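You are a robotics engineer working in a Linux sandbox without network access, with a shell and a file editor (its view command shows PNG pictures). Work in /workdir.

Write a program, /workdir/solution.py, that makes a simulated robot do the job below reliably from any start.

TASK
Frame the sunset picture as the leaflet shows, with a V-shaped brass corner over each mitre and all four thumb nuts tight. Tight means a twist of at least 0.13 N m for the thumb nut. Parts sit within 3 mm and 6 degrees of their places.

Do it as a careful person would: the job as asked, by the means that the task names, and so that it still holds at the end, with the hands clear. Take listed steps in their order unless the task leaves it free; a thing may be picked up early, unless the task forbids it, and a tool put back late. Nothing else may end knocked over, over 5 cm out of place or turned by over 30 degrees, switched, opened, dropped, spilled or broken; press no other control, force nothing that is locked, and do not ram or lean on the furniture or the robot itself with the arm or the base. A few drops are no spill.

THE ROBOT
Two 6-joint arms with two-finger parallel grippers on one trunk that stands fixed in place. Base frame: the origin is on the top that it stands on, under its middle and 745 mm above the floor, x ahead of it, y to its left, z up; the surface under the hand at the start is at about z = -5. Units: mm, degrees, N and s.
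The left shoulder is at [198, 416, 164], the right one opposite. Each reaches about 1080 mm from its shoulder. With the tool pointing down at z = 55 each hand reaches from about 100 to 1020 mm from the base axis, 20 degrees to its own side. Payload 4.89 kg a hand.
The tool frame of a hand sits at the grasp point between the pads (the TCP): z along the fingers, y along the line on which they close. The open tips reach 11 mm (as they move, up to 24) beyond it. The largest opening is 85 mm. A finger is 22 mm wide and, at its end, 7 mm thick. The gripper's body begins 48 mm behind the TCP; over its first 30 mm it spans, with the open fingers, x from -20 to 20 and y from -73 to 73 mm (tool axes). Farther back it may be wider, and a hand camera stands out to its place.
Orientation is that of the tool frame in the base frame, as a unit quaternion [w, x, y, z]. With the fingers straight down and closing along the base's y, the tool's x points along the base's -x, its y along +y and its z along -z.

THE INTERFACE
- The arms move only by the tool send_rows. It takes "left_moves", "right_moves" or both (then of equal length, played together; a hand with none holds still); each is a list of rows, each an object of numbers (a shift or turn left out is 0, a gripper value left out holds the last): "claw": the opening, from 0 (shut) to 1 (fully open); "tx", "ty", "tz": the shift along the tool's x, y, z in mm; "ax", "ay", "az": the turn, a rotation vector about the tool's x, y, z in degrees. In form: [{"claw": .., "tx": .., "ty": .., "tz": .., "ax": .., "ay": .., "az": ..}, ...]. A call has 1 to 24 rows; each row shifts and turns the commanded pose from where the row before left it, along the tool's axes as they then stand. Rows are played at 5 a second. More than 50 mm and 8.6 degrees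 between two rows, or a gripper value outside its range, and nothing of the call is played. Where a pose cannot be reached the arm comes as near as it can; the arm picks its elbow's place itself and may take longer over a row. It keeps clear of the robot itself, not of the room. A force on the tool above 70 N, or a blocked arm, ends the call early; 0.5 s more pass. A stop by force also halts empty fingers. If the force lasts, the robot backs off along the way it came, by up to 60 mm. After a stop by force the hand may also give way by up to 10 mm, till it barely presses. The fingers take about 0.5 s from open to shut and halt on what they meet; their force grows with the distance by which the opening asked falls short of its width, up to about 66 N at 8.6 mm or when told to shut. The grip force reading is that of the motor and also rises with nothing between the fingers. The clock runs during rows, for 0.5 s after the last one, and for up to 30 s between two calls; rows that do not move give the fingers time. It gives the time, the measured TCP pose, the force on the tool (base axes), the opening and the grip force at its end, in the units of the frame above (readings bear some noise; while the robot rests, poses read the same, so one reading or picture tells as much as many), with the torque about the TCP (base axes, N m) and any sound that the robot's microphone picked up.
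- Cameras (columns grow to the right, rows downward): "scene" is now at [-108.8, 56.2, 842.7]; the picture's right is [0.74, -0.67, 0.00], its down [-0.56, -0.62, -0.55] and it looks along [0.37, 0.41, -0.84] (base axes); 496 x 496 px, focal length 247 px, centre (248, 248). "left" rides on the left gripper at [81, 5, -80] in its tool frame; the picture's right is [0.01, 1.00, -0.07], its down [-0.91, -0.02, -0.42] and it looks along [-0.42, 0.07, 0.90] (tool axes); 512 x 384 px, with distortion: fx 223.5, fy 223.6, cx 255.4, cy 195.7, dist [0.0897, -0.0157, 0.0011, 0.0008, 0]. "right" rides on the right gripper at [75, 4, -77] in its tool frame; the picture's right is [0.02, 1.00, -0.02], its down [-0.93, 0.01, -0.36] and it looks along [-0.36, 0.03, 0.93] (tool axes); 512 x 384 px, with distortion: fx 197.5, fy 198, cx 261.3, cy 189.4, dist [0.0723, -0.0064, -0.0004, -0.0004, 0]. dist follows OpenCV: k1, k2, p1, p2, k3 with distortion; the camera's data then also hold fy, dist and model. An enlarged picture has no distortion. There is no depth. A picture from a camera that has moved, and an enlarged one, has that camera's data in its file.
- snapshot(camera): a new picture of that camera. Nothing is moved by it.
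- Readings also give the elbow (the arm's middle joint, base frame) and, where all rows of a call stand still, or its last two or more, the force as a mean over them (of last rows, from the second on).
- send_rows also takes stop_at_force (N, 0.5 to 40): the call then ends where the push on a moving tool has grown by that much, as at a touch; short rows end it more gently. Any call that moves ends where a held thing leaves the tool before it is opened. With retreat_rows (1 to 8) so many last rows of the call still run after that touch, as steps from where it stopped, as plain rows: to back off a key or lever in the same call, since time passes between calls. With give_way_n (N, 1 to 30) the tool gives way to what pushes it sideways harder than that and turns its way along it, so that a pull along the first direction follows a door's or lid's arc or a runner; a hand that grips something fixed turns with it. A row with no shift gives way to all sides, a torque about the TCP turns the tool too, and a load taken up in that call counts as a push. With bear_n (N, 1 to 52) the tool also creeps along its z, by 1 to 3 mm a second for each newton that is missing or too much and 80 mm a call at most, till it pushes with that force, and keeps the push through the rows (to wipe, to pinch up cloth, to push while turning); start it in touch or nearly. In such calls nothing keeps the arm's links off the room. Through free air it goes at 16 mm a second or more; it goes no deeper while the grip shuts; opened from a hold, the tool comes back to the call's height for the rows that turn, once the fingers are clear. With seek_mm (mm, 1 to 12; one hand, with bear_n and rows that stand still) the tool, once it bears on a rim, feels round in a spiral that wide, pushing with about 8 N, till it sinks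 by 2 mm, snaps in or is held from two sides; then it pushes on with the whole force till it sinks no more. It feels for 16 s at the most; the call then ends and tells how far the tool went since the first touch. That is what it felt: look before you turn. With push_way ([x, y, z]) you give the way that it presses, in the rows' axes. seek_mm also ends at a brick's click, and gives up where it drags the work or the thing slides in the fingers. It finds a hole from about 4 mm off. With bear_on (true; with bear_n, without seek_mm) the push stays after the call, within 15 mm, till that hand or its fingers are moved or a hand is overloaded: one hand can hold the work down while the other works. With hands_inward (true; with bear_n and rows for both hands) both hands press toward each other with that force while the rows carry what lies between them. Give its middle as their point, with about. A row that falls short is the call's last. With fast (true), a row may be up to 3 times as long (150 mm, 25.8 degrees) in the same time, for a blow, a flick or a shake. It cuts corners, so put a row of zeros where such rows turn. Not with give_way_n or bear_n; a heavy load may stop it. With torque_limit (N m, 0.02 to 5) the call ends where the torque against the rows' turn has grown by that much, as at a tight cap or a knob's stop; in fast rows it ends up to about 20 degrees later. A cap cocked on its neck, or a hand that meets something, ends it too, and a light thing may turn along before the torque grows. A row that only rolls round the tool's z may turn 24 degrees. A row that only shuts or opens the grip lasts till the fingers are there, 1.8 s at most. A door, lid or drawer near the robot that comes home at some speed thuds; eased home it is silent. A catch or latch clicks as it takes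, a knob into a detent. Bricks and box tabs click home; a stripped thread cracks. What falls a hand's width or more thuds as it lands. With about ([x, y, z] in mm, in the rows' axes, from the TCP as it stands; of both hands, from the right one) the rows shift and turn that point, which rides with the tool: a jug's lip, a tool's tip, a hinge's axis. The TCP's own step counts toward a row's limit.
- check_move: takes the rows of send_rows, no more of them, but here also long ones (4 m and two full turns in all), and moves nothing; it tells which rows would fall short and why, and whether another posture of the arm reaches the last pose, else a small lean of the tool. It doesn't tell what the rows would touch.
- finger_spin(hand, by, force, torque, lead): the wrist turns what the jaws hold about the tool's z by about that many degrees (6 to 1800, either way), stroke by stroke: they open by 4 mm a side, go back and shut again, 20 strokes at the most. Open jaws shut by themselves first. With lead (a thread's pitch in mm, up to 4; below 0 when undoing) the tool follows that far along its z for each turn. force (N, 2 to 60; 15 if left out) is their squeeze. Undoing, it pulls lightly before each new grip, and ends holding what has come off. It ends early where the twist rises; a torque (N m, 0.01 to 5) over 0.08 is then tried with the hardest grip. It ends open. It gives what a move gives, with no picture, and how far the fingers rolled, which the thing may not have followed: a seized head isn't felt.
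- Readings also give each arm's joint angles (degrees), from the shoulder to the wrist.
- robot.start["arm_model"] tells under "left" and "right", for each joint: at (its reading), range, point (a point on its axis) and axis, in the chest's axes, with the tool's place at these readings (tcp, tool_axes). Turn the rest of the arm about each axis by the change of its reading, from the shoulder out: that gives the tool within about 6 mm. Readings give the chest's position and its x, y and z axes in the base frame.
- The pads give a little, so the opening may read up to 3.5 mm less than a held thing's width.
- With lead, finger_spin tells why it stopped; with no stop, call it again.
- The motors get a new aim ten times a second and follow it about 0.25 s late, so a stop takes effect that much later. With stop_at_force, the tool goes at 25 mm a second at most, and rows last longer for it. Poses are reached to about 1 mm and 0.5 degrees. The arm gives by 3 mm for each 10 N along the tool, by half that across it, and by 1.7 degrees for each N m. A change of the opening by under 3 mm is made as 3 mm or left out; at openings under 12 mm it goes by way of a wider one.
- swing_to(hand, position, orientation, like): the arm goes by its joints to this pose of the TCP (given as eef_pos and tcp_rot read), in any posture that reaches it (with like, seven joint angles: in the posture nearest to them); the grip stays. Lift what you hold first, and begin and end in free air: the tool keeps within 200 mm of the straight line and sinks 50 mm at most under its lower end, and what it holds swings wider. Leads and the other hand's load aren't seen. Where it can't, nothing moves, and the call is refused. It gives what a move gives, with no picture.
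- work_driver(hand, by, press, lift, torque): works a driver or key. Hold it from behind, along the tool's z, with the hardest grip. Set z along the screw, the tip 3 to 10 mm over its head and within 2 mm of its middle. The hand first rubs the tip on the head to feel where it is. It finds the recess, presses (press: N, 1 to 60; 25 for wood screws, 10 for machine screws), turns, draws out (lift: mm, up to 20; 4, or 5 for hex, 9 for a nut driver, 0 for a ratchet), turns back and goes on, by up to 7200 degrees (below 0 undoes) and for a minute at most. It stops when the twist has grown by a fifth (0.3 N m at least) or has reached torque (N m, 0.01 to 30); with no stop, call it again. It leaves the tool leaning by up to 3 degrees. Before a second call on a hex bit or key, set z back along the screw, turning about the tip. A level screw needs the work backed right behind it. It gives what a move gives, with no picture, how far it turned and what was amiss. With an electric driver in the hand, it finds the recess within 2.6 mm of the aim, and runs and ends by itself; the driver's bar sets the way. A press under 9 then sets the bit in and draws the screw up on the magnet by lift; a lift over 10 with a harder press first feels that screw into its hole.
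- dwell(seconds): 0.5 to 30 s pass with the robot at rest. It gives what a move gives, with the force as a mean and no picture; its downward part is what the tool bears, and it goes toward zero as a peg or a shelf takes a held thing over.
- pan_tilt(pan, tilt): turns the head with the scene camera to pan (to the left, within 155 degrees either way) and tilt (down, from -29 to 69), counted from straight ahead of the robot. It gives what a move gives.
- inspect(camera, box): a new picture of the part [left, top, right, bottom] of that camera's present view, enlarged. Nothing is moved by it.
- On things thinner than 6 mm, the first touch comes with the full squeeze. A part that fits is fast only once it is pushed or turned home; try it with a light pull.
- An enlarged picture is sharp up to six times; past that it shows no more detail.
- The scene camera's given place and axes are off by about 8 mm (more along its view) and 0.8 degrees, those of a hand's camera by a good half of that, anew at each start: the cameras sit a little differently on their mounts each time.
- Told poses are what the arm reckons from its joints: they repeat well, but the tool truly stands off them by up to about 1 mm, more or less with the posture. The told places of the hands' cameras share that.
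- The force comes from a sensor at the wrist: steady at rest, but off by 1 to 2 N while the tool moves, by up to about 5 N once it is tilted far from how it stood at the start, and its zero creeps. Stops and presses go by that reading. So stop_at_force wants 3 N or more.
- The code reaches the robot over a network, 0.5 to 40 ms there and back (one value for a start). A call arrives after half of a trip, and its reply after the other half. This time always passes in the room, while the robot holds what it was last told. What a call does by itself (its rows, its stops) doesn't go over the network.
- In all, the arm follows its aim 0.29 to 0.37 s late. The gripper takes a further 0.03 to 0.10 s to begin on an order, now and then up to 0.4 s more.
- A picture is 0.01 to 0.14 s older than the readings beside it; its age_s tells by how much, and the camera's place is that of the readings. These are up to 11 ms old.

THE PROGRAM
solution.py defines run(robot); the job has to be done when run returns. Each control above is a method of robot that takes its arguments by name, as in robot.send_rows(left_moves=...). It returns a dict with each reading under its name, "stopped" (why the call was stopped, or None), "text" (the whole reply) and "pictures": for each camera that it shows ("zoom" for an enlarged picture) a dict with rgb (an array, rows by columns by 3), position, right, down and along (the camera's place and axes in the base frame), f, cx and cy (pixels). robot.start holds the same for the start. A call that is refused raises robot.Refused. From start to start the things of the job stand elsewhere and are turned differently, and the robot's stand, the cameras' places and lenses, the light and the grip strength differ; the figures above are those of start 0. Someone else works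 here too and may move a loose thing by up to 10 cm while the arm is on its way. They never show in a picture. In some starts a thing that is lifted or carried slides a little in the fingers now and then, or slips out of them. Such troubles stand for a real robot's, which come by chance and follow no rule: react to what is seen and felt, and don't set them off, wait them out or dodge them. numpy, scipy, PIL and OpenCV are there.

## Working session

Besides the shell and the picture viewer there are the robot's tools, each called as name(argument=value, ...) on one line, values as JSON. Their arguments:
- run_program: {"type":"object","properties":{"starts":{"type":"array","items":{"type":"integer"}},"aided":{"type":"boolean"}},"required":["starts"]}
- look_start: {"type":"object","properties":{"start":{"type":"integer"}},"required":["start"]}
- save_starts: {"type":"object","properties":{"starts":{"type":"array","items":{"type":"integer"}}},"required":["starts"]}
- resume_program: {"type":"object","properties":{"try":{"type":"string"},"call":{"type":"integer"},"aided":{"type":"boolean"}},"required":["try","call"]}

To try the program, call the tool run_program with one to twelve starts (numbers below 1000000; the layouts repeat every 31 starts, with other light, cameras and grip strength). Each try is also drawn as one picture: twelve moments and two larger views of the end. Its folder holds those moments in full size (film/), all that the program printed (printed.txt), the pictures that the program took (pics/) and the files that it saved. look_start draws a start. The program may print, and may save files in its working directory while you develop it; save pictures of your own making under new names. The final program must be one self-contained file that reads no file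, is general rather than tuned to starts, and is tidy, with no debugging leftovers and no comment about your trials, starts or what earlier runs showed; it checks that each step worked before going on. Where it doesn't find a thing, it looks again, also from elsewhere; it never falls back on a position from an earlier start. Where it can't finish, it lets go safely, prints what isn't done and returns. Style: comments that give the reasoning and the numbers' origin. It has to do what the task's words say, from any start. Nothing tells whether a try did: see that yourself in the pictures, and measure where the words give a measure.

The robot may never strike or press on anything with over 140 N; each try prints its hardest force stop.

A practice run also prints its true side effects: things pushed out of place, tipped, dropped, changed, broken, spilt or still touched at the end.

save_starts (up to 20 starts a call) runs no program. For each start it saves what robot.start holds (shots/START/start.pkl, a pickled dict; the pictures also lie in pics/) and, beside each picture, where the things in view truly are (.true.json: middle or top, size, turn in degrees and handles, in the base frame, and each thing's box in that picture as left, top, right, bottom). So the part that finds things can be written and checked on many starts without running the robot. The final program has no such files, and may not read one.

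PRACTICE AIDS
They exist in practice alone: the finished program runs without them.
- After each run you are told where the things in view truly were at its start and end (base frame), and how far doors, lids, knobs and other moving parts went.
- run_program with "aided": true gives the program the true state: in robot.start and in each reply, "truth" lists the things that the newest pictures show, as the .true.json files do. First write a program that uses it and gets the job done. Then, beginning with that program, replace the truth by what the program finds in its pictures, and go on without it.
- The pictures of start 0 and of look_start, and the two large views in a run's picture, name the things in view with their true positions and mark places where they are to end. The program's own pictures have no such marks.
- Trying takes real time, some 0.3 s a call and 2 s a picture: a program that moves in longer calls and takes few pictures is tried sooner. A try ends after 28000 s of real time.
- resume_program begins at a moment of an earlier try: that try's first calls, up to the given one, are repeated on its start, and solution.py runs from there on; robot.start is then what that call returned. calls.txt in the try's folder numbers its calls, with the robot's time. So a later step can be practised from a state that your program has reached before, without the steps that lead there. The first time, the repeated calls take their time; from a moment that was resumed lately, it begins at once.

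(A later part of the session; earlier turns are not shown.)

```bash
cd /workdir && cat src/e_cell.py src/z_main.py
```

```text
# ---------------------------------------------------------------------------------------------------------------------
# The cell: what is known of the room, and moves through it. One arm works at a time while the other waits aside.

POLE = [((0, 0, z), 55) for z in (0, 40)] + [((-0.17 * z, 0, z), 40) for z in range(80, 880, 40)]  # the head's stand
PARKED = (330.0, 430.0)  # a waiting hand's distance from its base, and its height
CARRY = 68.0  # over the table; clears the finished frame, which is 53 mm high
RACK_ZONE = ((-340, 400, 0), (-90, 620, 175))  # from the leaflet's foot: kept clear of until the upright sheets are found
WAYS = [*itertools.product((CARRY, 130, 200, 300), ((0, 2000), (340, 2000)), (True, False)),
        *itertools.product((200, 300, 400), ((340, 480), (300, 300)), (False,))]


class Cell:
    def __init__(self, robot):
        self.robot = robot
        self.readings = dict(robot.start)
        self.left, self.right = Arm(self, 'left'), Arm(self, 'right')
        self.working = self.left
        self.table = -5.0  # as told, until it is measured
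        self.scale = 1.0
        self.parts = []
        self.panel = None
        self.slot = None  # where the picture stood in the rack
        self.leaflet = None  # the pose of the middle of its foot, x toward the wall
        self.leaflet_half = 260.0  # half its width, with room for error until it is measured
        self.carry = 230.0  # the least height of a way; it clears the upright sheets until these are found
        self.surveys = 0
        self.attempt = 0  # at the present step; a new attempt looks from another side
        self.mistaken = []  # (kind, place) of what proved not to be there

    def call(self, name, **arguments):
        try:
            reply = getattr(self.robot, name)(**arguments)
        except self.robot.Refused as refusal:
            raise Trouble(f'{name} was refused: {refusal}') from refusal
        self.readings.update(reply)
        return reply

    def other(self, arm):
        return self.right if arm is self.left else self.left

    def loose(self, *kinds):
        return [part for part in self.parts if part.seat is None and part.kind in kinds]

    def seated(self, *kinds):
        return [part for part in self.parts if part.seat is not None and part.kind in kinds]

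    def free_seats(self, kind):
        taken = [part.seat[:2, 3] for part in self.seated(kind)]
        return [turns for turns in seats_of(kind, self.scale)
                if not any(np.linalg.norm(turns[0][:2, 3] - place) < 20 for place in taken)]

    def set_panel(self, pose):
        self.panel.pose = pose
        for part in self.seated(*ORDER):
            part.pose = pose @ part.seat

    def forget(self, part, reason):
        self.parts.remove(part)
        self.mistaken.append((part.kind, part.pose[:2, 3]))
        return Trouble(f'the {part.kind} {reason}')

    # Clearance

    def leaflet_distance(self, points):
        x, y, z = np.moveaxis(apply(inverse(self.leaflet), points), -1, 0)
        slope = np.radians(LEAFLET_SLOPE)
        wedge = np.maximum.reduce([np.cos(slope) * z - np.sin(slope) * x, np.abs(y) - self.leaflet_half, z - 285])
        return np.minimum(wedge, 185 - x)  # the wall is just behind its top

    def room_distance(self, points):
        """How far points are from the leaflet, the wall behind it, the head's stand and the sheets in the rack."""
        centres, radii = (np.array(column) for column in zip(*POLE))
        distance = np.min(np.linalg.norm(points[:, None] - centres, axis=2) - radii, axis=1)
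        if self.leaflet is not None:
            distance = np.minimum(distance, self.leaflet_distance(points))
            if self.slot is None:
                distance = np.minimum(distance, box_distance(apply(inverse(self.leaflet), points), *RACK_ZONE))
        for part in self.loose('picture', 'pane'):  # thickened, so that no way passes through between two of its steps
            distance = np.minimum(distance, part.distance(points) - 15)
        return distance

    def room_clearance(self, arm, joints):
        """The rack may stand close to the base, which turns on the spot and so needs no margin."""
        return np.min((self.room_distance(arm.chain.spheres(joints)) - arm.chain.radii)[arm.chain.swings])

    def clearance(self, arm, joints, load=NOTHING, parked=False):
        """The least room that the arm, and what it holds, has to the room and to the other arm (once it is parked)."""
        centres, radii, link = arm.chain.spheres(joints), arm.chain.radii, arm.chain.link
        other = self.other(arm)
        theirs = other.chain.spheres(other.parking if parked else other.joints)
        points = apply(arm.chain.forward(joints), np.r_[load, [[0, 0, 15]]])

        def gap(a, a_radii, b, b_radii):
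            return np.min(np.linalg.norm(a[:, None] - b, axis=2) - np.reshape(a_radii, (-1, 1)) - b_radii)

        return min(self.room_clearance(arm, joints),
                   np.min((centres[:, 2] - radii)[(link > 0) & (link < 5)]) - self.table - 55,
                   gap(centres, radii, theirs, other.chain.radii) - 50,
                   gap(centres[link == 5], radii[link == 5], centres[link < 2], radii[link < 2]),
                   gap(points, 0, centres[link < 3], radii[link < 3]), gap(points, 0, theirs, other.chain.radii),
                   np.min(self.room_distance(points)) + 10)

    def ease(self, arm, poses, load=NOTHING):
        """How comfortable a run of poses is: its least clearance in mm or slack in thirds of a degree; 30 is plenty."""
        joints, least = arm.chain.solve(poses[0]), 30.0
        for pose in poses:
            joints = None if joints is None else arm.chain.follow(pose, joints)
            if joints is None:
                return -99.0
            least = min(least, self.clearance(arm, joints, load, parked=True), 3 * arm.chain.slack(joints))
        return least

    # Ways

    def raised(self, arm, pose, height):
        """The pose, lifted if need be till the fingers and what they hold are this high over the table."""
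        lowest = apply(pose, np.r_[arm.load, [[0, 0, 24]]])[:, 2].min()
        return shift(z=max(0, self.table + height - lowest)) @ pose

    def way(self, arm, goal, height, straight, radii):
        """Joint angles along a way: up to `height`, to within `radii` of the arm's base, across in a straight line or
        by the joints, and likewise down to the goal. None where the arm cannot follow."""
        chain = arm.chain
        tops = [self.raised(arm, pose, height) for pose in (arm.aim, goal)]
        spokes = [(pose[:3, 3] - chain.base)[:2] for pose in tops]
        ends = [shift(*unit(spoke) * np.clip(np.linalg.norm(spoke), *radii) - spoke) @ top for spoke, top in zip(spokes, tops)]
        path = [chain.follow(arm.aim, arm.joints)]

        def extend(a, b):
            distance, angle = apart(a, b)
            count = int(max(distance / 40, angle / 8)) + 1
            for i in range(count if distance + angle > 0.5 else 0):
                if path[-1] is not None:
                    path.append(chain.follow(between(a, b, (i + 1) / count), path[-1]))

        extend(arm.aim, tops[0])
        extend(tops[0], ends[0])
        if straight:
            extend(*ends)
        else:
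            first, last = path[-1], chain.solve(goal)
            last = chain.follow(ends[1], last)
            if first is None or last is None:
                return None
            poses = [chain.forward(first + share * (last - first)) for share in np.linspace(0, 1, 9)]
            length, angle = np.sum([apart(a, b) for a, b in zip(poses, poses[1:])], axis=0)
            count = int(max(length / 42, angle / 7.8)) + 1
            for share in np.arange(1, count + 1) / count:  # the joints' way may sag: keep it up
                joints = first + share * (last - first)
                path.append(chain.follow(self.raised(arm, chain.forward(joints), height), joints))
        extend(ends[1], tops[1])
        extend(tops[1], goal)
        return None if any(joints is None or chain.slack(joints) < -3 for joints in path[1:]) else path

    def travel(self, arm, goal, opening=None):
        """Takes the lowest way to the goal that keeps 20 mm clear of everything, or as clear as its ends are."""
        last = arm.chain.solve(goal)
        if last is None:
            raise NoWay(f'the {arm.name} arm does not reach {goal[:3, 3].round()}')
        half = (arm.opening if opening is None else opening) / 2 + 7
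        load = np.r_[arm.load, [[0, -half, 15], [0, half, 15]]]
        wanted = min(20, self.clearance(arm, arm.joints, load) - 2, self.clearance(arm, last, load) - 2)
        ways = []
        for height, radii, straight in WAYS:
            path = self.way(arm, goal, max(height, self.carry), straight, radii)
            if path is None:
                continue
            gap = min((self.clearance(arm, a + share * (b - a), load)
                       for a, b in zip(path, path[1:]) for share in (1 / 3, 2 / 3, 1)), default=wanted)
            if gap >= min(wanted, 3):
                ways.append((gap, [arm.chain.forward(joints) for joints in path[1:-1]] + [goal]))
            if gap >= wanted:
                break
        if not ways:
            raise NoWay(f'the {arm.name} arm finds no clear way to {goal[:3, 3].round()}')
        poses = max(ways, key=lambda way: way[0])[1]
        if len(arm.load):  # start and stop gently with a part in the hand
            poses = [between(arm.aim, poses[0], 0.3), *poses[:-1], between(([arm.aim] + poses)[-2], goal, 0.7), goal]
        arm.play(poses, opening)
        if max(apart(arm.aim, goal)) > 1:
            arm.line(goal)
        distance, angle = apart(arm.pose, goal)
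        if distance > 6 or angle > 3:
            raise Trouble(f'the {arm.name} arm ended {distance:.0f} mm and {angle:.0f} degrees off its aim')

    def draw_in(self, arm):
        """Back toward its base and up, without any swing: the one move that is safe before the room is known."""
        away = unit((arm.aim[:3, 3] - arm.chain.base)[:2])
        goal = lying(*(arm.chain.base[:2] + PARKED[0] * away), PARKED[1], yaw_of(arm.aim @ DOWN)) @ DOWN
        arm.line(arm.chain.forward(np.r_[arm.joints[0], arm.chain.solve(goal)[1:]]), 45, opening=85)
        arm.parking = arm.joints

    def choose_parking(self):
        """An arm waits drawn in, and swung outward as far as the wall and the sheets in the rack let it: 120 degrees
        take even its shoulder, which sticks out sideways, out of the other arm's way."""
        for arm, side in ((self.left, 1), (self.right, -1)):
            def is_free(joints):
                centres, radii = arm.chain.spheres(joints), arm.chain.radii
                return np.min(self.leaflet_distance(centres) - radii) > 110 and self.room_clearance(arm, joints) > 20

            sweep = [arm.chain.solve(lying(*arm.chain.base[:2], PARKED[1], side * swing) @ shift(x=PARKED[0]) @ DOWN)
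                     for swing in range(-20, 125, 5)]
            for arm.parking in itertools.takewhile(is_free, itertools.dropwhile(lambda joints: not is_free(joints), sweep)):
                pass

    def park(self, arm):
        if np.abs(arm.joints - arm.parking).max() > 3:
            self.travel(arm, arm.chain.forward(arm.parking), opening=85)

    def change_to(self, arm):
        self.park(self.other(arm))
        self.working = arm

    def heading(self, arm, point):
        """The yaw at which the hand's camera is on the side of the arm's own base."""
        return np.degrees(np.arctan2(*(point - arm.chain.base)[1::-1]))

    # Pictures

    def arm_bodies(self, looking=None):
        """The arms and the head's stand as small convex bodies, to mask them in pictures."""
        ball = unit(np.array([p for p in itertools.product((-1, 0, 1), repeat=3) if any(p)], float))[::2]
        spheres, grippers = POLE[:14], []
        for arm in (self.left, self.right):
            keep = arm.chain.link < (5 if arm is looking else 6)
            spheres += zip(arm.chain.spheres(arm.joints)[keep], arm.chain.radii[keep])
            grippers += gripper_bodies(arm.pose, arm.opening)
        return [centre + 1.15 * radius * np.r_[ball, -ball] for centre, radius in spheres] + grippers

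    def look(self, arm):
        arm.play([arm.aim])  # a picture is older than the readings, so the arm has to have stood a moment
        data = self.call('snapshot', camera=arm.name)['pictures'][arm.name]
        arm.note_mount(data)
        return Picture(data, arm.camera_error, gripper_bodies(arm.pose, arm.opening))

    def enlarge(self, arm, picture, points, margin):
        """An enlarged picture of where these points lie in one just taken, with a margin in mm round them."""
        points = np.reshape(points, (-1, 1, 3)) + box_corners((-margin, -margin, 0), (margin, margin, 0))
        pixels = np.clip(picture.project(points.reshape(-1, 3))[0], 0, picture.size - 1)
        low, high = pixels.min(0), pixels.max(0)
        half = np.clip(((high - low + 16) / picture.size).max(), 1 / 6, 1) * picture.size / 2  # sharp up to 6 times
        middle = np.clip((low + high) / 2, half, picture.size - half)
        box = np.r_[middle - half, middle + half].astype(int).tolist()
        return Picture(self.call('inspect', camera=arm.name, box=box)['pictures']['zoom'], arm.camera_error, picture.hidden)

    def view(self, arm, point, height, directions=None):
        """A list with one picture of a point, taken this high over it from the first of the directions (yaw, lean) that
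        leaves the arm room; empty if none does. The point shows 10 degrees over the middle, since the fingers take up
        the picture's lower part. At a lean of 15 degrees it is straight below the camera."""
        if directions is None:
            yaw = self.heading(arm, point) + 70 * self.attempt
            directions = directions_of(yaw + np.array([0, 180, -90, 90, -45, 45]), (12, -5, 28, -22, 45))
        for yaw, lean in directions:
            tool = turn('z', yaw) @ turn('y', lean) @ DOWN
            camera = tool @ arm.mount
            sight = camera[:3, :3] @ [0, -0.174, 0.985]
            pose = shift(*(point - camera[:3, 3] + sight * height / sight[2])) @ tool
            if self.ease(arm, [pose], arm.load) > 20:
                try:
                    self.travel(arm, pose, opening=None if len(arm.load) else 85)
                except NoWay:
                    continue
                picture = self.look(arm)
                picture.hidden = self.arm_bodies(arm)
                return [picture]
        return []


def directions_of(yaws, leans):
    return [(yaw, lean) for lean in leans for yaw in yaws]


# ---------------------------------------------------------------------------------------------------------------------
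# The job

ATTEMPTS = 6
STEPS = [('finding the kit', get_ready), ('the picture', lay_sheet, 'picture'), ('finding the pane', look_at_pane),
         ('the spacer', put_card, 'spacer'), ('the window mount', put_card, 'mount'), ('the pane', lay_sheet, 'pane'),
         *[('a long rail', put_flat, 'long rail')] * 2, *[('a short rail', put_flat, 'short rail')] * 2,
         ('bringing the studs within reach', slide_frame),
         *[('a brass corner', put_flat, 'corner')] * 4, *[('a thumb nut', screw_on)] * 4]


def carry_out(cell, name, step, *arguments):
    """Tries a step until it works; after each failure the hand is emptied and lifted. True if it worked."""
    for cell.attempt in range(ATTEMPTS):
        try:
            step(cell, *arguments)
            print(f'Done: {name}.')
            return True
        except Trouble as trouble:
            print(f'Trouble with {name}: {trouble}.')
        for _ in range(2):  # the part may slip while it is being put back
            try:
                let_go(cell, cell.working)
                break
            except Trouble as trouble:
                print(f'Trouble letting go: {trouble}.')
    return False


def run(robot):
    cell = Cell(robot)
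    for index, step in enumerate(STEPS):
        if not carry_out(cell, *step):
            print('Not done: ' + ', '.join(name for name, *_ in STEPS[index:]) + '.')
            break
    carry_out(cell, 'taking the hands clear', lambda cell: cell.park(cell.working))
```

```bash
cd /workdir && cat src/c_camera.py src/f_find.py
```

```text
# ---------------------------------------------------------------------------------------------------------------------
# Pictures

def told_pose(data):
    u, _, vt = np.linalg.svd(np.array([data['right'], data['down'], data['along']], float).T)
    pose = shift(*data['position'])
    pose[:3, :3] = u @ vt
    return pose


class Picture:
    """A picture with its camera. `hidden` lists convex bodies (corner points, base frame) that stand in the way."""

    def __init__(self, data, error=np.zeros(6), hidden=()):
        self.rgb = np.asarray(data['rgb'], np.float32)
        self.told = told_pose(data)
        self.pose = self.told @ motion(error)
        self.focal = np.array([data['f'], data.get('fy', data['f'])])
        self.centre = np.array([data['cx'], data['cy']]) - 0.5  # the told centre counts from the pixels' corners
        self.distortion = np.array(data.get('dist', np.zeros(5)), float)
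        self.size = np.array(self.rgb.shape[1::-1])
        self.hidden = list(hidden)

    @property
    def place(self):
        return self.pose[:3, 3]

    def clear(self):
        return self.open_view(margin=1).astype(np.float32)

    def grain(self):
        """Which way the edges run: a vector at twice the angle of their normal, of length 1 where one is clear."""
        gy, gx = np.gradient(np.log(cv2.GaussianBlur(self.rgb, (0, 0), 0.8) + 20), axis=(0, 1))
        field = np.dstack([(gx * gx - gy * gy).sum(2), (2 * gx * gy).sum(2)])
        return cv2.GaussianBlur(field / ((gx * gx + gy * gy).sum(2) + 0.02 ** 2)[..., None], (0, 0), 1.2)

    def project(self, points, pose=None):
        """Pixel places and depths of points. What lies behind or far beside the camera lands outside the picture."""
        local = apply(inverse(self.pose if pose is None else pose), points)
        depth = local[..., 2]
        x, y = local[..., 0] / np.maximum(depth, 1e-3), local[..., 1] / np.maximum(depth, 1e-3)
        r2 = np.minimum(x * x + y * y, 3.0)  # the lens formula folds back far outside the picture
        k1, k2, p1, p2, k3 = self.distortion
        gain = 1 + r2 * (k1 + r2 * (k2 + r2 * k3))
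        xy = np.stack([x * gain + 2 * p1 * np.clip(x * y, -3, 3) + p2 * (r2 + 2 * np.minimum(x * x, 3)),
                       y * gain + 2 * p2 * np.clip(x * y, -3, 3) + p1 * (r2 + 2 * np.minimum(y * y, 3))], -1)
        return np.clip(xy * self.focal + self.centre, -2e4, 2e4), depth

    def colours(self, pixels, image=None):
        pixels = pixels.astype(np.float32)
        return cv2.remap(self.rgb if image is None else image, pixels[..., 0], pixels[..., 1], cv2.INTER_LINEAR,
                         borderMode=cv2.BORDER_REPLICATE)

    def open_view(self, more=(), margin=3):
        """A mask of the pixels that no known body covers."""
        mask = np.ones(self.rgb.shape[:2], np.uint8)
        for body in [*self.hidden, *more]:
            pairs = np.array(list(itertools.combinations(body, 2)))
            points = (pairs[:, :1] + np.linspace(0, 1, 7)[:, None] * (pairs[:, 1:] - pairs[:, :1])).reshape(-1, 3)
            pixels, depth = self.project(points)
            if (depth > 5).sum() > 2:
                cv2.fillConvexPoly(mask, cv2.convexHull(np.round(pixels[depth > 5]).astype(np.int32)), 0)
        return cv2.erode(mask, np.ones((2 * margin + 1,) * 2, np.uint8), borderValue=0)


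def gripper_bodies(tool, opening):
    """The fingers and their links as boxes, a little larger than they show in the hand's own pictures."""
    half, tip = opening / 2, tip_reach(opening)
    bodies = [box_corners((-40, -45, -140), (40, 45, -62))]
    for side in (-1, 1):
        bodies.append(box_corners((-12.5, side * (half - 1), tip - 42), (12.5, side * (half + 15), tip + 1)))
        bodies.append(np.r_[box_corners((-21, side * (half - 1), tip - 52), (21, side * (half + 34), tip - 32)),
                            box_corners((-21, side * 5, -80), (21, side * 76, -62))])
    return [apply(tool, body) for body in bodies]


# ---------------------------------------------------------------------------------------------------------------------
# Fitting a part's outline to the edges in pictures

class Outline:
    """Points on a part's edges, each with the edge's direction, the way out of the face, and the wall below it."""

    def __init__(self, points=(), along=(), outward=(), wall=None):
        self.points, self.along, self.outward = (np.reshape(a, (-1, 3)).astype(float) for a in (points, along, outward))
        self.wall = np.zeros_like(self.points) + (0 if wall is None else wall)

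    def columns(self):
        return self.points, self.along, self.outward, self.wall

    def __add__(self, other):
        return Outline(*(np.r_[a, b] for a, b in zip(self.columns(), other.columns())))

    def __getitem__(self, which):
        return Outline(*(column[which] for column in self.columns()))

    def moved(self, pose):
        return Outline(apply(pose, self.points), *(column @ pose[:3, :3].T for column in self.columns()[1:]))

    def solid(self):
        """With the walls' lower edges too: where a wall shows, that edge is the one against the background."""
        walled = self[self.wall.any(1)]
        return self + Outline(walled.points + walled.wall, walled.along, walled.outward, -walled.wall)

    def scaled(self, scale, swell=0.0):
        return Outline(self.points * scale + swell * self.outward, self.along, self.outward, self.wall * scale)


def polygon(corners, z=0.0, wall=0.0, spacing=3.0):
    """The outline of a face that lies to the left of the way round these corners; they are left out themselves."""
    outline = Outline()
    for a, b in zip(corners, [*corners[1:], corners[0]]):
        a, b = np.r_[a, z], np.r_[b, z]
        length, along = np.linalg.norm(b - a), unit(b - a)
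        steps = np.linspace(2, length - 2, max(6, int(length / spacing)))[:, None]
        outline += Outline(a + steps * along, [along] * len(steps), [[along[1], -along[0], 0]] * len(steps), [0, 0, -wall])
    return outline


def rectangle(a, b):
    return [(-a, -b), (a, -b), (a, b), (-a, b)]


def circle(x, y, z, radius, hole=False, count=16, wall=0.0):
    angles = np.arange(count) * 2 * np.pi / count
    radial = np.c_[np.cos(angles), np.sin(angles), np.zeros(count)]
    return Outline([x, y, z] + radius * radial, np.cross([0, 0, 1], radial), -radial if hole else radial, [0, 0, -wall])


def find_edges(picture, outline, reach, mask):
    """Looks across the outline, `reach` mm to either side, for the first clear change from the face's own colour.

    Returns which points are in view, which of them found an edge, the edges' pixel places and their normals."""
    pixels, depth = picture.project(outline.points)
    along = unit(picture.project(outline.points + 0.3 * outline.along)[0] - pixels)
    normal = along[:, ::-1] * [1, -1]
    normal *= np.sign(np.sum(normal * (picture.project(outline.points + 0.3 * outline.outward)[0] - pixels), 1))[:, None]
    span = np.clip(reach * picture.focal[0] / np.maximum(depth, 20), 2, 40)
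    # Where the wall below an edge shows, its two borders blur into one or are taken for each other: leave those out.
    wall = np.sum(normal * (picture.project(outline.points + outline.wall)[0] - pixels), 1)
    seen = (depth > 20) & (wall < 0.7)
    for side in (-1, 0, 1):
        at = np.clip(np.round(pixels + side * (np.minimum(span, 6) + 1)[:, None] * normal), 0, picture.size - 1).astype(int)
        seen &= mask[at[:, 1], at[:, 0]] > 0
    found = np.zeros(len(pixels), bool)
    if not seen.any():
        return seen, found, pixels, normal
    widest = np.ceil(span[seen].max()) + 3
    steps = np.arange(-widest, widest + 0.1, 0.5)
    limit = span[seen, None]
    across = pixels[seen, None] + np.clip(steps, -limit - 3, limit + 3)[..., None] * normal[seen, None]
    profile = sum(picture.colours(across + k * along[seen, None]) for k in (-1.5, -0.5, 0.5, 1.5)) / 4
    profile = gaussian_filter1d(profile, 1.5, axis=1)
    slope = 2 * np.linalg.norm(np.gradient(profile, axis=1), axis=2)
    # A peak of the slope counts for less the more the colour has already changed 3 pixels before it.
    strayed = np.maximum.accumulate(np.linalg.norm(profile - profile[:, :1], axis=2), axis=1)
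    strayed = np.pad(strayed, ((0, 0), (6, 0)))[:, :-6]
    score = slope * np.exp(-strayed / 25) * (slope == maximum_filter(slope, (1, 3))) * (np.abs(steps) <= limit)
    best, each = np.clip(score.argmax(1), 1, len(steps) - 2), np.arange(len(score))
    before, peak, after = (slope[each, best + k] for k in (-1, 0, 1))
    fraction = np.clip(0.5 * (before - after) / np.minimum(before - 2 * peak + after, -1e-6), -1, 1)
    found[seen] = score[each, best] > 2.5  # grey levels a pixel; the grain stays below that
    pixels[seen] += (steps[best] + 0.5 * fraction)[:, None] * normal[seen]
    return seen, found, pixels, normal


def fit_edges(pictures, outline_at, start, spread, reaches, camera_at=None, hidden=(), tolerance=0.7):
    """Finds the numbers for which outline_at(numbers) lies on the pictures' edges.

    `spread` says how far each number is expected to be from `start`. The search narrows through `reaches` (mm).
    Returns the numbers, and the share of the points in view that lie on an edge."""
    start, spread = np.array(start, float), np.array(spread, float)
    numbers, masks = start.copy(), [picture.open_view(hidden) for picture in pictures]

    def misses(numbers):
        points, result = outline_at(numbers).points, []
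        for picture, (_, found, pixels, normal) in zip(pictures, edges):
            at, depth = picture.project(points[found], camera_at and camera_at(picture, numbers))
            result.append(np.sum((at - pixels[found]) * normal[found], 1) * depth / picture.focal[0])
        return np.concatenate(result)

    for reach in reaches:
        if camera_at:
            for picture in pictures:
                picture.pose = camera_at(picture, numbers)
        edges = [find_edges(picture, outline_at(numbers), reach, mask) for picture, mask in zip(pictures, masks)]
        # Neighbouring points err together, so a picture counts as 25 measurements however many points it has.
        weight = min(1, 25 * len(pictures) / (1 + sum(found.sum() for _, found, *_ in edges)))

        def residuals(numbers):
            miss = misses(numbers) * 5 / reach
            return np.r_[np.sign(miss) * np.sqrt(weight * np.log1p(miss * miss)), (numbers - start) / spread]

        numbers = least_squares(residuals, numbers, x_scale=spread, max_nfev=12).x
    in_view = sum(int(seen.sum()) for seen, *_ in edges)
    return numbers, np.sum(np.abs(misses(numbers)) < tolerance) / max(in_view, 20)


def fit_pose(pictures, outline, pose, spread, reaches=(4, 2, 1), frame=None, hidden=(), tolerance=0.7):
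    """Refines a part's pose by shifts and turns in `frame` (its own, if none is given), each within about `spread`.

    Blur makes bright parts look a little larger and dark ones smaller; a seventh number takes that up."""
    frame = pose if frame is None else frame
    within = inverse(frame) @ pose

    def outline_at(numbers):
        return outline.scaled(1, numbers[6]).moved(frame @ motion(numbers[:6]) @ within)

    numbers, share = fit_edges(pictures, outline_at, np.zeros(7), [*spread, 0.05], reaches, None, hidden, tolerance)
    return frame @ motion(numbers[:6]) @ within, share


# ---------------------------------------------------------------------------------------------------------------------
# Finding things. Pictures are laid on a level plane at the height of a thing's top, and its shape is slid over that.

def best_first(items):
    return sorted(items, key=lambda item: -item[0])


def sample(picture, image, points):
    """An image's values at points (a two-dimensional array of them), and where these are in view."""
    pixels, depth = picture.project(points)
    seen = (pixels >= 0).all(-1) & (pixels <= picture.size - 1).all(-1) & (depth > 20)
    return picture.colours(pixels, image), seen & (picture.colours(pixels, picture.clear) > 0)


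def ground_grid(frame, xs, ys):
    """Points of a grid in a frame's x-y plane: rows go along y, columns along x."""
    return apply(frame, np.stack([*np.meshgrid(xs, ys), np.zeros((len(ys), len(xs)))], -1))


class Map:
    """Per-picture images merged on a level grid. Near and steep views count most; what no picture shows is zero.

    With `around` (mm) each value is taken against its surroundings and kept within 1, so that faint shapes count too."""

    def __init__(self, pictures, images, frame, half, step, around=None):
        self.frame, self.step = frame, step
        self.xs, self.ys = (np.arange(-h, h + 0.1, step) for h in half)
        self.points = ground_grid(frame, self.xs, self.ys)
        total = weights = np.zeros(self.points.shape[:2])
        for picture, image in zip(pictures, images):
            values, seen = sample(picture, image, self.points)
            if around:
                mean, share = (cv2.GaussianBlur(np.float32(a), (0, 0), around / step) for a in (values * seen, seen))
                values = np.clip(values - mean / np.maximum(share, 1e-3), -1, 1)
            ray = picture.place - self.points
            weight = seen * (1000 * ray[..., 2] / np.sum(ray * ray, -1)) ** 4
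            total, weights = total + weight * values, weights + weight
        self.seen = weights > 0
        self.values = np.float32(total / np.maximum(weights, 1e-12))

    def at(self, points):
        cells = np.float32((apply(inverse(self.frame), points)[None, :, :2] - [self.xs[0], self.ys[0]]) / self.step)
        return cv2.remap(self.values, cells[..., 0], cells[..., 1], cv2.INTER_LINEAR)[0]

    def slide(self, plus, minus, yaws, least):
        """(score, pose) of the best places for a pattern: the mean under its `plus` less that under its `minus` points."""
        size = int(np.linalg.norm(np.r_[plus, minus][:, :2], axis=1).max() / self.step) + 2
        best, turns = np.full(self.values.shape, -np.inf, np.float32), np.zeros(self.values.shape)
        for yaw in yaws:
            kernel = np.zeros((2 * size + 1,) * 2, np.float32)
            for points, sign in ((plus, 1), (minus, -1)):
                columns, rows = (np.round(apply(turn('z', yaw), points)[:, :2] / self.step).astype(int) + size).T
                np.add.at(kernel, (rows, columns), sign / len(points))
            scores = cv2.filter2D(self.values, -1, kernel, borderType=cv2.BORDER_CONSTANT)
            turns[scores > best] = yaw
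            best = np.maximum(best, scores)
        rows, columns = np.nonzero((best == maximum_filter(best, 1 + 2 * int(8 / self.step))) & (best > least))
        return best_first((float(best[row, column]), self.frame @ lying(self.xs[column], self.ys[row], 0, turns[row, column]))
                          for row, column in zip(rows, columns))


def best_supported(pictures, outline, poses):
    """(support, pose) for the one of these poses at which the pictures' edges run best along an outline; 1 is perfect.

    The edges are grouped by the way they face, and the weakest group counts extra: a rail's short ends then tell as much
    as its long sides do, and the end of a bar does not pass for a nut."""
    points = np.array([apply(pose, outline.points) for pose in poses])
    ahead = np.array([apply(pose, outline.points + outline.along) for pose in poses])
    total = weights = np.zeros(points.shape[:2])
    for picture in pictures:
        grain, seen = sample(picture, picture.grain, points)
        step = picture.project(ahead)[0] - picture.project(points)[0]
        (x, y), weight = np.moveaxis(unit(step), -1, 0), seen * np.sum(step * step, -1)
        total, weights = total + weight * (grain[..., 0] * (y * y - x * x) - 2 * grain[..., 1] * x * y), weights + weight
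    support = total / (weights + 0.005)
    facing = [outline.outward @ way > 0.7 for way in np.r_[np.eye(3), -np.eye(3)]]
    groups = [support[:, group].mean(1) for group in facing if group.any()]
    marks = (2 * np.mean(groups, 0) + np.min(groups, 0)) / 3
    return max(marks.max(), 0), poses[marks.argmax()]


# The leaflet tells where the wall is and which way the kit is laid out.

def leaflet_places(cell, pictures):
    """(mark, pose) of what may be the leaflet: its foot is a step from mat to white paper, with drawings behind it."""
    lights = [cv2.blur(np.log(picture.rgb.min(2) + 10), (2, 2)) for picture in pictures]  # white is bright in all colours
    along = np.arange(-190, 191, 5.0)
    foot = np.c_[0 * along, along, 0 * along]
    beyond = np.r_[foot[:12] - [0, 100, 0], foot[-12:] + [0, 100, 0]]  # the mat's own edge would go on there
    places = []
    for picture, light in zip(pictures, lights):
        ground = Map([picture], [light], shift(650, 250, cell.table), (450, 900), 5)
        seen = cv2.erode(np.uint8(ground.seen), np.ones((5, 5)))
        ground.values = seen * np.clip((np.roll(ground.values, -1, 1) - np.roll(ground.values, 1, 1)) / 0.2, -1, 1)
        places += ground.slide(foot, np.r_[beyond, foot - [25, 0, 0]], np.arange(-50, 51, 2.0), 0.25)[:12]
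    # The bottom row shows the finished frame twice, dark on white, 104 mm to either side of the middle.
    board = ground_grid(np.eye(4), np.arange(-27.5, 85, 5.0), np.arange(-300, 301, 5.0))
    up, aside = board[..., 0], board[..., 1]
    board = np.where(up[..., None] > 0, apply(turn('y', -LEAFLET_SLOPE), board), board)
    drawn = (np.abs(np.abs(aside) - 104) < 45) & (np.abs(up - 45) < 28)
    pattern = np.where(up < 0, 0.5, 1.0 - drawn)
    marks = []
    for _, pose in places:
        samples = [sample(picture, light, apply(pose, board)) for picture, light in zip(pictures, lights)]
        for slip in range(-18, 19, 2):
            within, expected = np.roll(np.abs(aside) < 195, slip, 0), np.roll(pattern, slip, 0)
            agreement = area = 0
            for values, seen in samples:
                a, b = values[seen & within], expected[seen & within]
                if len(a) > 300 and b.std() > 0.2:
                    agreement += len(a) * np.mean((a - a.mean()) * (b - b.mean())) / (a.std() + 0.05) / b.std()
                    area += len(a)
            marks.append((agreement / max(area, within.sum()), pose @ shift(y=5.0 * slip)))
    return best_first(marks)


def fit_leaflet(pictures, pose):
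    """The pose refined by the foot and the two sloping sides, half the width, and the share of the edges that show."""
    sides = polygon([(250, -210), (0, -210), (0, 210), (250, 210)], spacing=5)  # from outside: the print has edges too
    sides = sides[sides.points[:, 0] < 249].moved(turn('y', -LEAFLET_SLOPE))

    def outline_at(numbers):
        return sides.scaled(numbers[3]).moved(pose @ lying(*numbers[:2], 0, numbers[2]))

    numbers, share = fit_edges(pictures, outline_at, [0, 0, 0, 1], [15, 30, 3, 0.05], (40, 25, 14, 8, 4), tolerance=4)
    return pose @ lying(*numbers[:2], 0, numbers[2]), 210 * numbers[3], share


# The parts are told by their colour against the mat's, because the white balance differs from picture to picture.

# A tone is lightness, warmth (red against blue) and green (against both), as logarithms. For each material: the ranges
# measured on it, widened, and the weights of the three by which it stands out from what it lies on.
TONES = {'board': (((-1.2, 0.5), (0.15, 0.9), (-0.14, 0.14)), (0, 14, 0)),
         'pine': (((-1.2, 0.6), (0.15, 1.5), (-0.14, 0.4)), (0, 14, 0)),
         'walnut': (((-1.3, 0.25), (0.1, 0.7), (-0.14, 0.02)), (0, 20, -20)),
         'brass': (((-1.2, 1.5), (0.5, 2.5), (0.09, 0.8)), (0, 0, 80)),
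         'black': (((-1.6, -0.12), (-0.1, 0.2), (-0.08, 0.08)), (-16, 0, 0)),
         'cream': (((0.1, 1.0), (0.1, 0.4), (-0.05, 0.1)), (14, 0, 0))}
GLARE = ((0.4, 2.0), (0.0, 2.5), (0.0, 0.8))  # brass turns white where it mirrors a lamp
MAT = ((-0.5, 0.3), (-0.15, 0.1), (-0.05, 0.05))
KIT = (-230.0, 60.0, 380.0, 680.0)  # the area that is searched, from the leaflet's foot: its middle and half sizes
# For each kind: its material, half the width of its face, the turns to try, and the height of its origin. Those that are
# easier to tell come first.
LOOKS = {'panel': ('board', 14, np.arange(0, 180, 3.0), PANEL[2]), 'rack': ('pine', 10, np.arange(0, 180, 4.0), 0),
         'mount': ('cream', 12, np.arange(0, 180, 3.0), 11), 'spacer': ('black', 6, np.arange(0, 180, 3.0), 11),
         'long rail': ('walnut', 13, np.arange(0, 360, 4.0), 0), 'short rail': ('walnut', 13, np.arange(0, 360, 4.0), 0),
         'corner': ('brass', 8, np.arange(0, 360, 8.0), 12), 'nut': ('brass', 7, [0], 0)}


def tones_of(cell, picture):
    """Each pixel's tone less the mat's. The mat is the bluest of what lies before the leaflet and is not dark."""
    light = np.log(picture.rgb + 6)
    tones = np.dstack([light.mean(2), light[..., 0] - light[..., 2], light[..., 1] - (light[..., 0] + light[..., 2]) / 2])
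    values, seen = sample(picture, tones, ground_grid(cell.leaflet, np.arange(-420, -20, 6.0), np.arange(-450, 600, 6.0)))
    values = values[seen] if seen.sum() > 100 else tones.reshape(-1, 3)
    values = values[values[:, 0] >= np.percentile(values[:, 0], 70) - 0.6]
    return tones - np.median(values[values[:, 1] <= np.percentile(values[:, 1], 30)], axis=0)


def likeness(tones, ranges):
    """From 1 where a pixel's tone is within the ranges to 0 where it is well outside of them."""
    low, high = np.transpose(ranges)
    return np.float32(np.clip(1 - np.max(np.maximum(low - tones, tones - high) / [0.2, 0.1, 0.04], axis=2), 0, 1))


def brassiness(tones):
    return np.maximum(likeness(tones, TONES['brass'][0]), likeness(tones, GLARE))


def search_area(cell, height, near):
    if near is None:
        frame, half = cell.leaflet @ shift(*KIT[:2]), KIT[2:]
    else:
        frame, half = shift(*near[:2]), (280, 280)  # a part's own size and the 100 mm that someone may move it by
    frame[2, 3] = cell.table + height
    return frame, half


def candidates(cell, pictures, kind, near=None, outline=None):
    """(mark, pose) of the places whose shape, colour and edges fit this kind of part; the mark goes up to 1."""
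    material, width, yaws, under = LOOKS[kind]
    ranges, weights = TONES[material]
    edges = Part(kind, np.eye(4), cell.scale).outline
    outline = edges[edges.wall[:, 2] <= 0] if outline is None else outline
    edges = edges[edges.wall[:, 2] < 0]
    top = edges.points[0, 2]
    frame, half = search_area(cell, under * cell.scale + top, near)
    tones = [tones_of(cell, picture) for picture in pictures]
    marked = [np.float32(tone @ weights) for tone in tones]
    alike = [likeness(tone, ranges) for tone in tones]
    if material == 'brass':
        marked = [mark + 12 * np.maximum(tone[..., 0] - GLARE[0][0], 0) for mark, tone in zip(marked, tones)]
        alike = [brassiness(tone) for tone in tones]
    shapes, colours = Map(pictures, marked, frame, half, 2, around=8), Map(pictures, alike, frame, half, 2)
    inner = np.concatenate([edges.points - depth * edges.outward for depth in (3, 6)])
    outer = np.concatenate([edges.points + out * edges.outward for out in (3, 6)])
    face = edges.points - width * edges.outward
    rough = [(score / 2 * colours.at(apply(pose, face)).mean(), pose @ shift(z=-top))
             for score, pose in shapes.slide(inner, outer, yaws, 0.4)[:300] if cell.leaflet_distance(pose[:3, 3]) > 0]
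    steps = np.diag([2, 1, 1, 1.5, 1.5, 0.7])[[4, 3, 5, 1, 0, 2, 4, 3, 1, 0] if kind in BAR else [5, 1, 0]]  # these may tip
    found = []
    for score, pose in best_first(rough)[:40]:
        for step in steps:
            support, pose = best_supported(pictures, outline[::2], [pose @ motion(k * step) for k in range(-4, 5)])
        found.append((score * support * trust(cell, kind, pose), pose))
    return best_first(found)


def trust(cell, kind, pose):
    """Halved each time that a closer look did not bear this place out."""
    return 0.5 ** sum(name == kind and np.linalg.norm(place - pose[:2, 3]) < 20 for name, place in cell.mistaken)


def detect(cell, pictures, kind, near=None):
    """The loose parts of this kind that the pictures show, the likeliest first. Two things cannot lie in one place."""
    known = [cell.panel, *cell.loose(*itertools.takewhile(lambda name: name != kind, LOOKS))]
    found = []
    for mark, pose in candidates(cell, pictures, kind, near):
        part = Part(kind, pose, cell.scale)
        face = apply(pose, part.outline.points - 5 * part.outline.outward)
        if mark > 0.06 and all(np.mean(other.distance(face, axes=2) < 2) < 0.2 for other in known + found):
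            found.append(part)
            log('   seen', kind, P(pose), mark) if len(found) < 6 else None
    return found


def picture_candidates(cell, pictures, near=None):
    """(mark, pose) of what may be the upright picture: a block of wood as long as the rack, with a sheet's edges above.

    The sheet hides a different part of the rack in each picture, so these are searched one by one."""
    s = cell.scale
    frame, half = search_area(cell, RACK[2] * s, near)

    def strip(xs, ys):
        return np.array([(side * x, y, 0) for x in xs for y in ys for side in (-1, 1)]) * s

    wood = strip(range(2, 46, 4), (-4, 0, 4))
    bare = np.r_[strip(range(56, 80, 4), (-4, 0, 4)), strip(range(2, 46, 8), (-30,))]
    blocks = []
    for picture in pictures:
        warm = np.float32(np.clip(tones_of(cell, picture)[..., 1] / 0.3 - 0.5, 0, 1))
        blocks += Map([picture], [warm], frame, half, 3).slide(wood, bare, range(0, 360, 5), 0.5)[:50]
    outline = polygon(rectangle(*SHEET), THICKNESS['picture'] / 2, spacing=8).scaled(s)
    outline = outline[outline.points[:, 1] > (25 - SHEET[1]) * s]
    upright = shift(z=(SLOT_FLOOR - RACK[2] + SHEET[1]) * s) @ turn('x', 90)
    slots = [lying(x, y, 0, yaw) @ upright for x in range(-16, 17, 8) for y in range(-10, 65, 4) for yaw in (-3, 0, 3)]
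    found = []
    for score, block in blocks:
        if cell.leaflet_distance(block[:3, 3]) > 20:
            support, pose = best_supported(pictures, outline, [block @ slot for slot in slots])
            for step in ((5, 0, 0, 0, 0, 0), (0, 0, 0.3, 0, 0, 0), (0, 0, 0, 0, 0.2, 0)):  # it may stand off the middle
                support, pose = best_supported(pictures, outline, [pose @ motion(k * np.array(step)) for k in range(-9, 10)])
            found.append((score * support * trust(cell, 'picture', pose), pose))
    return best_first(found)
```

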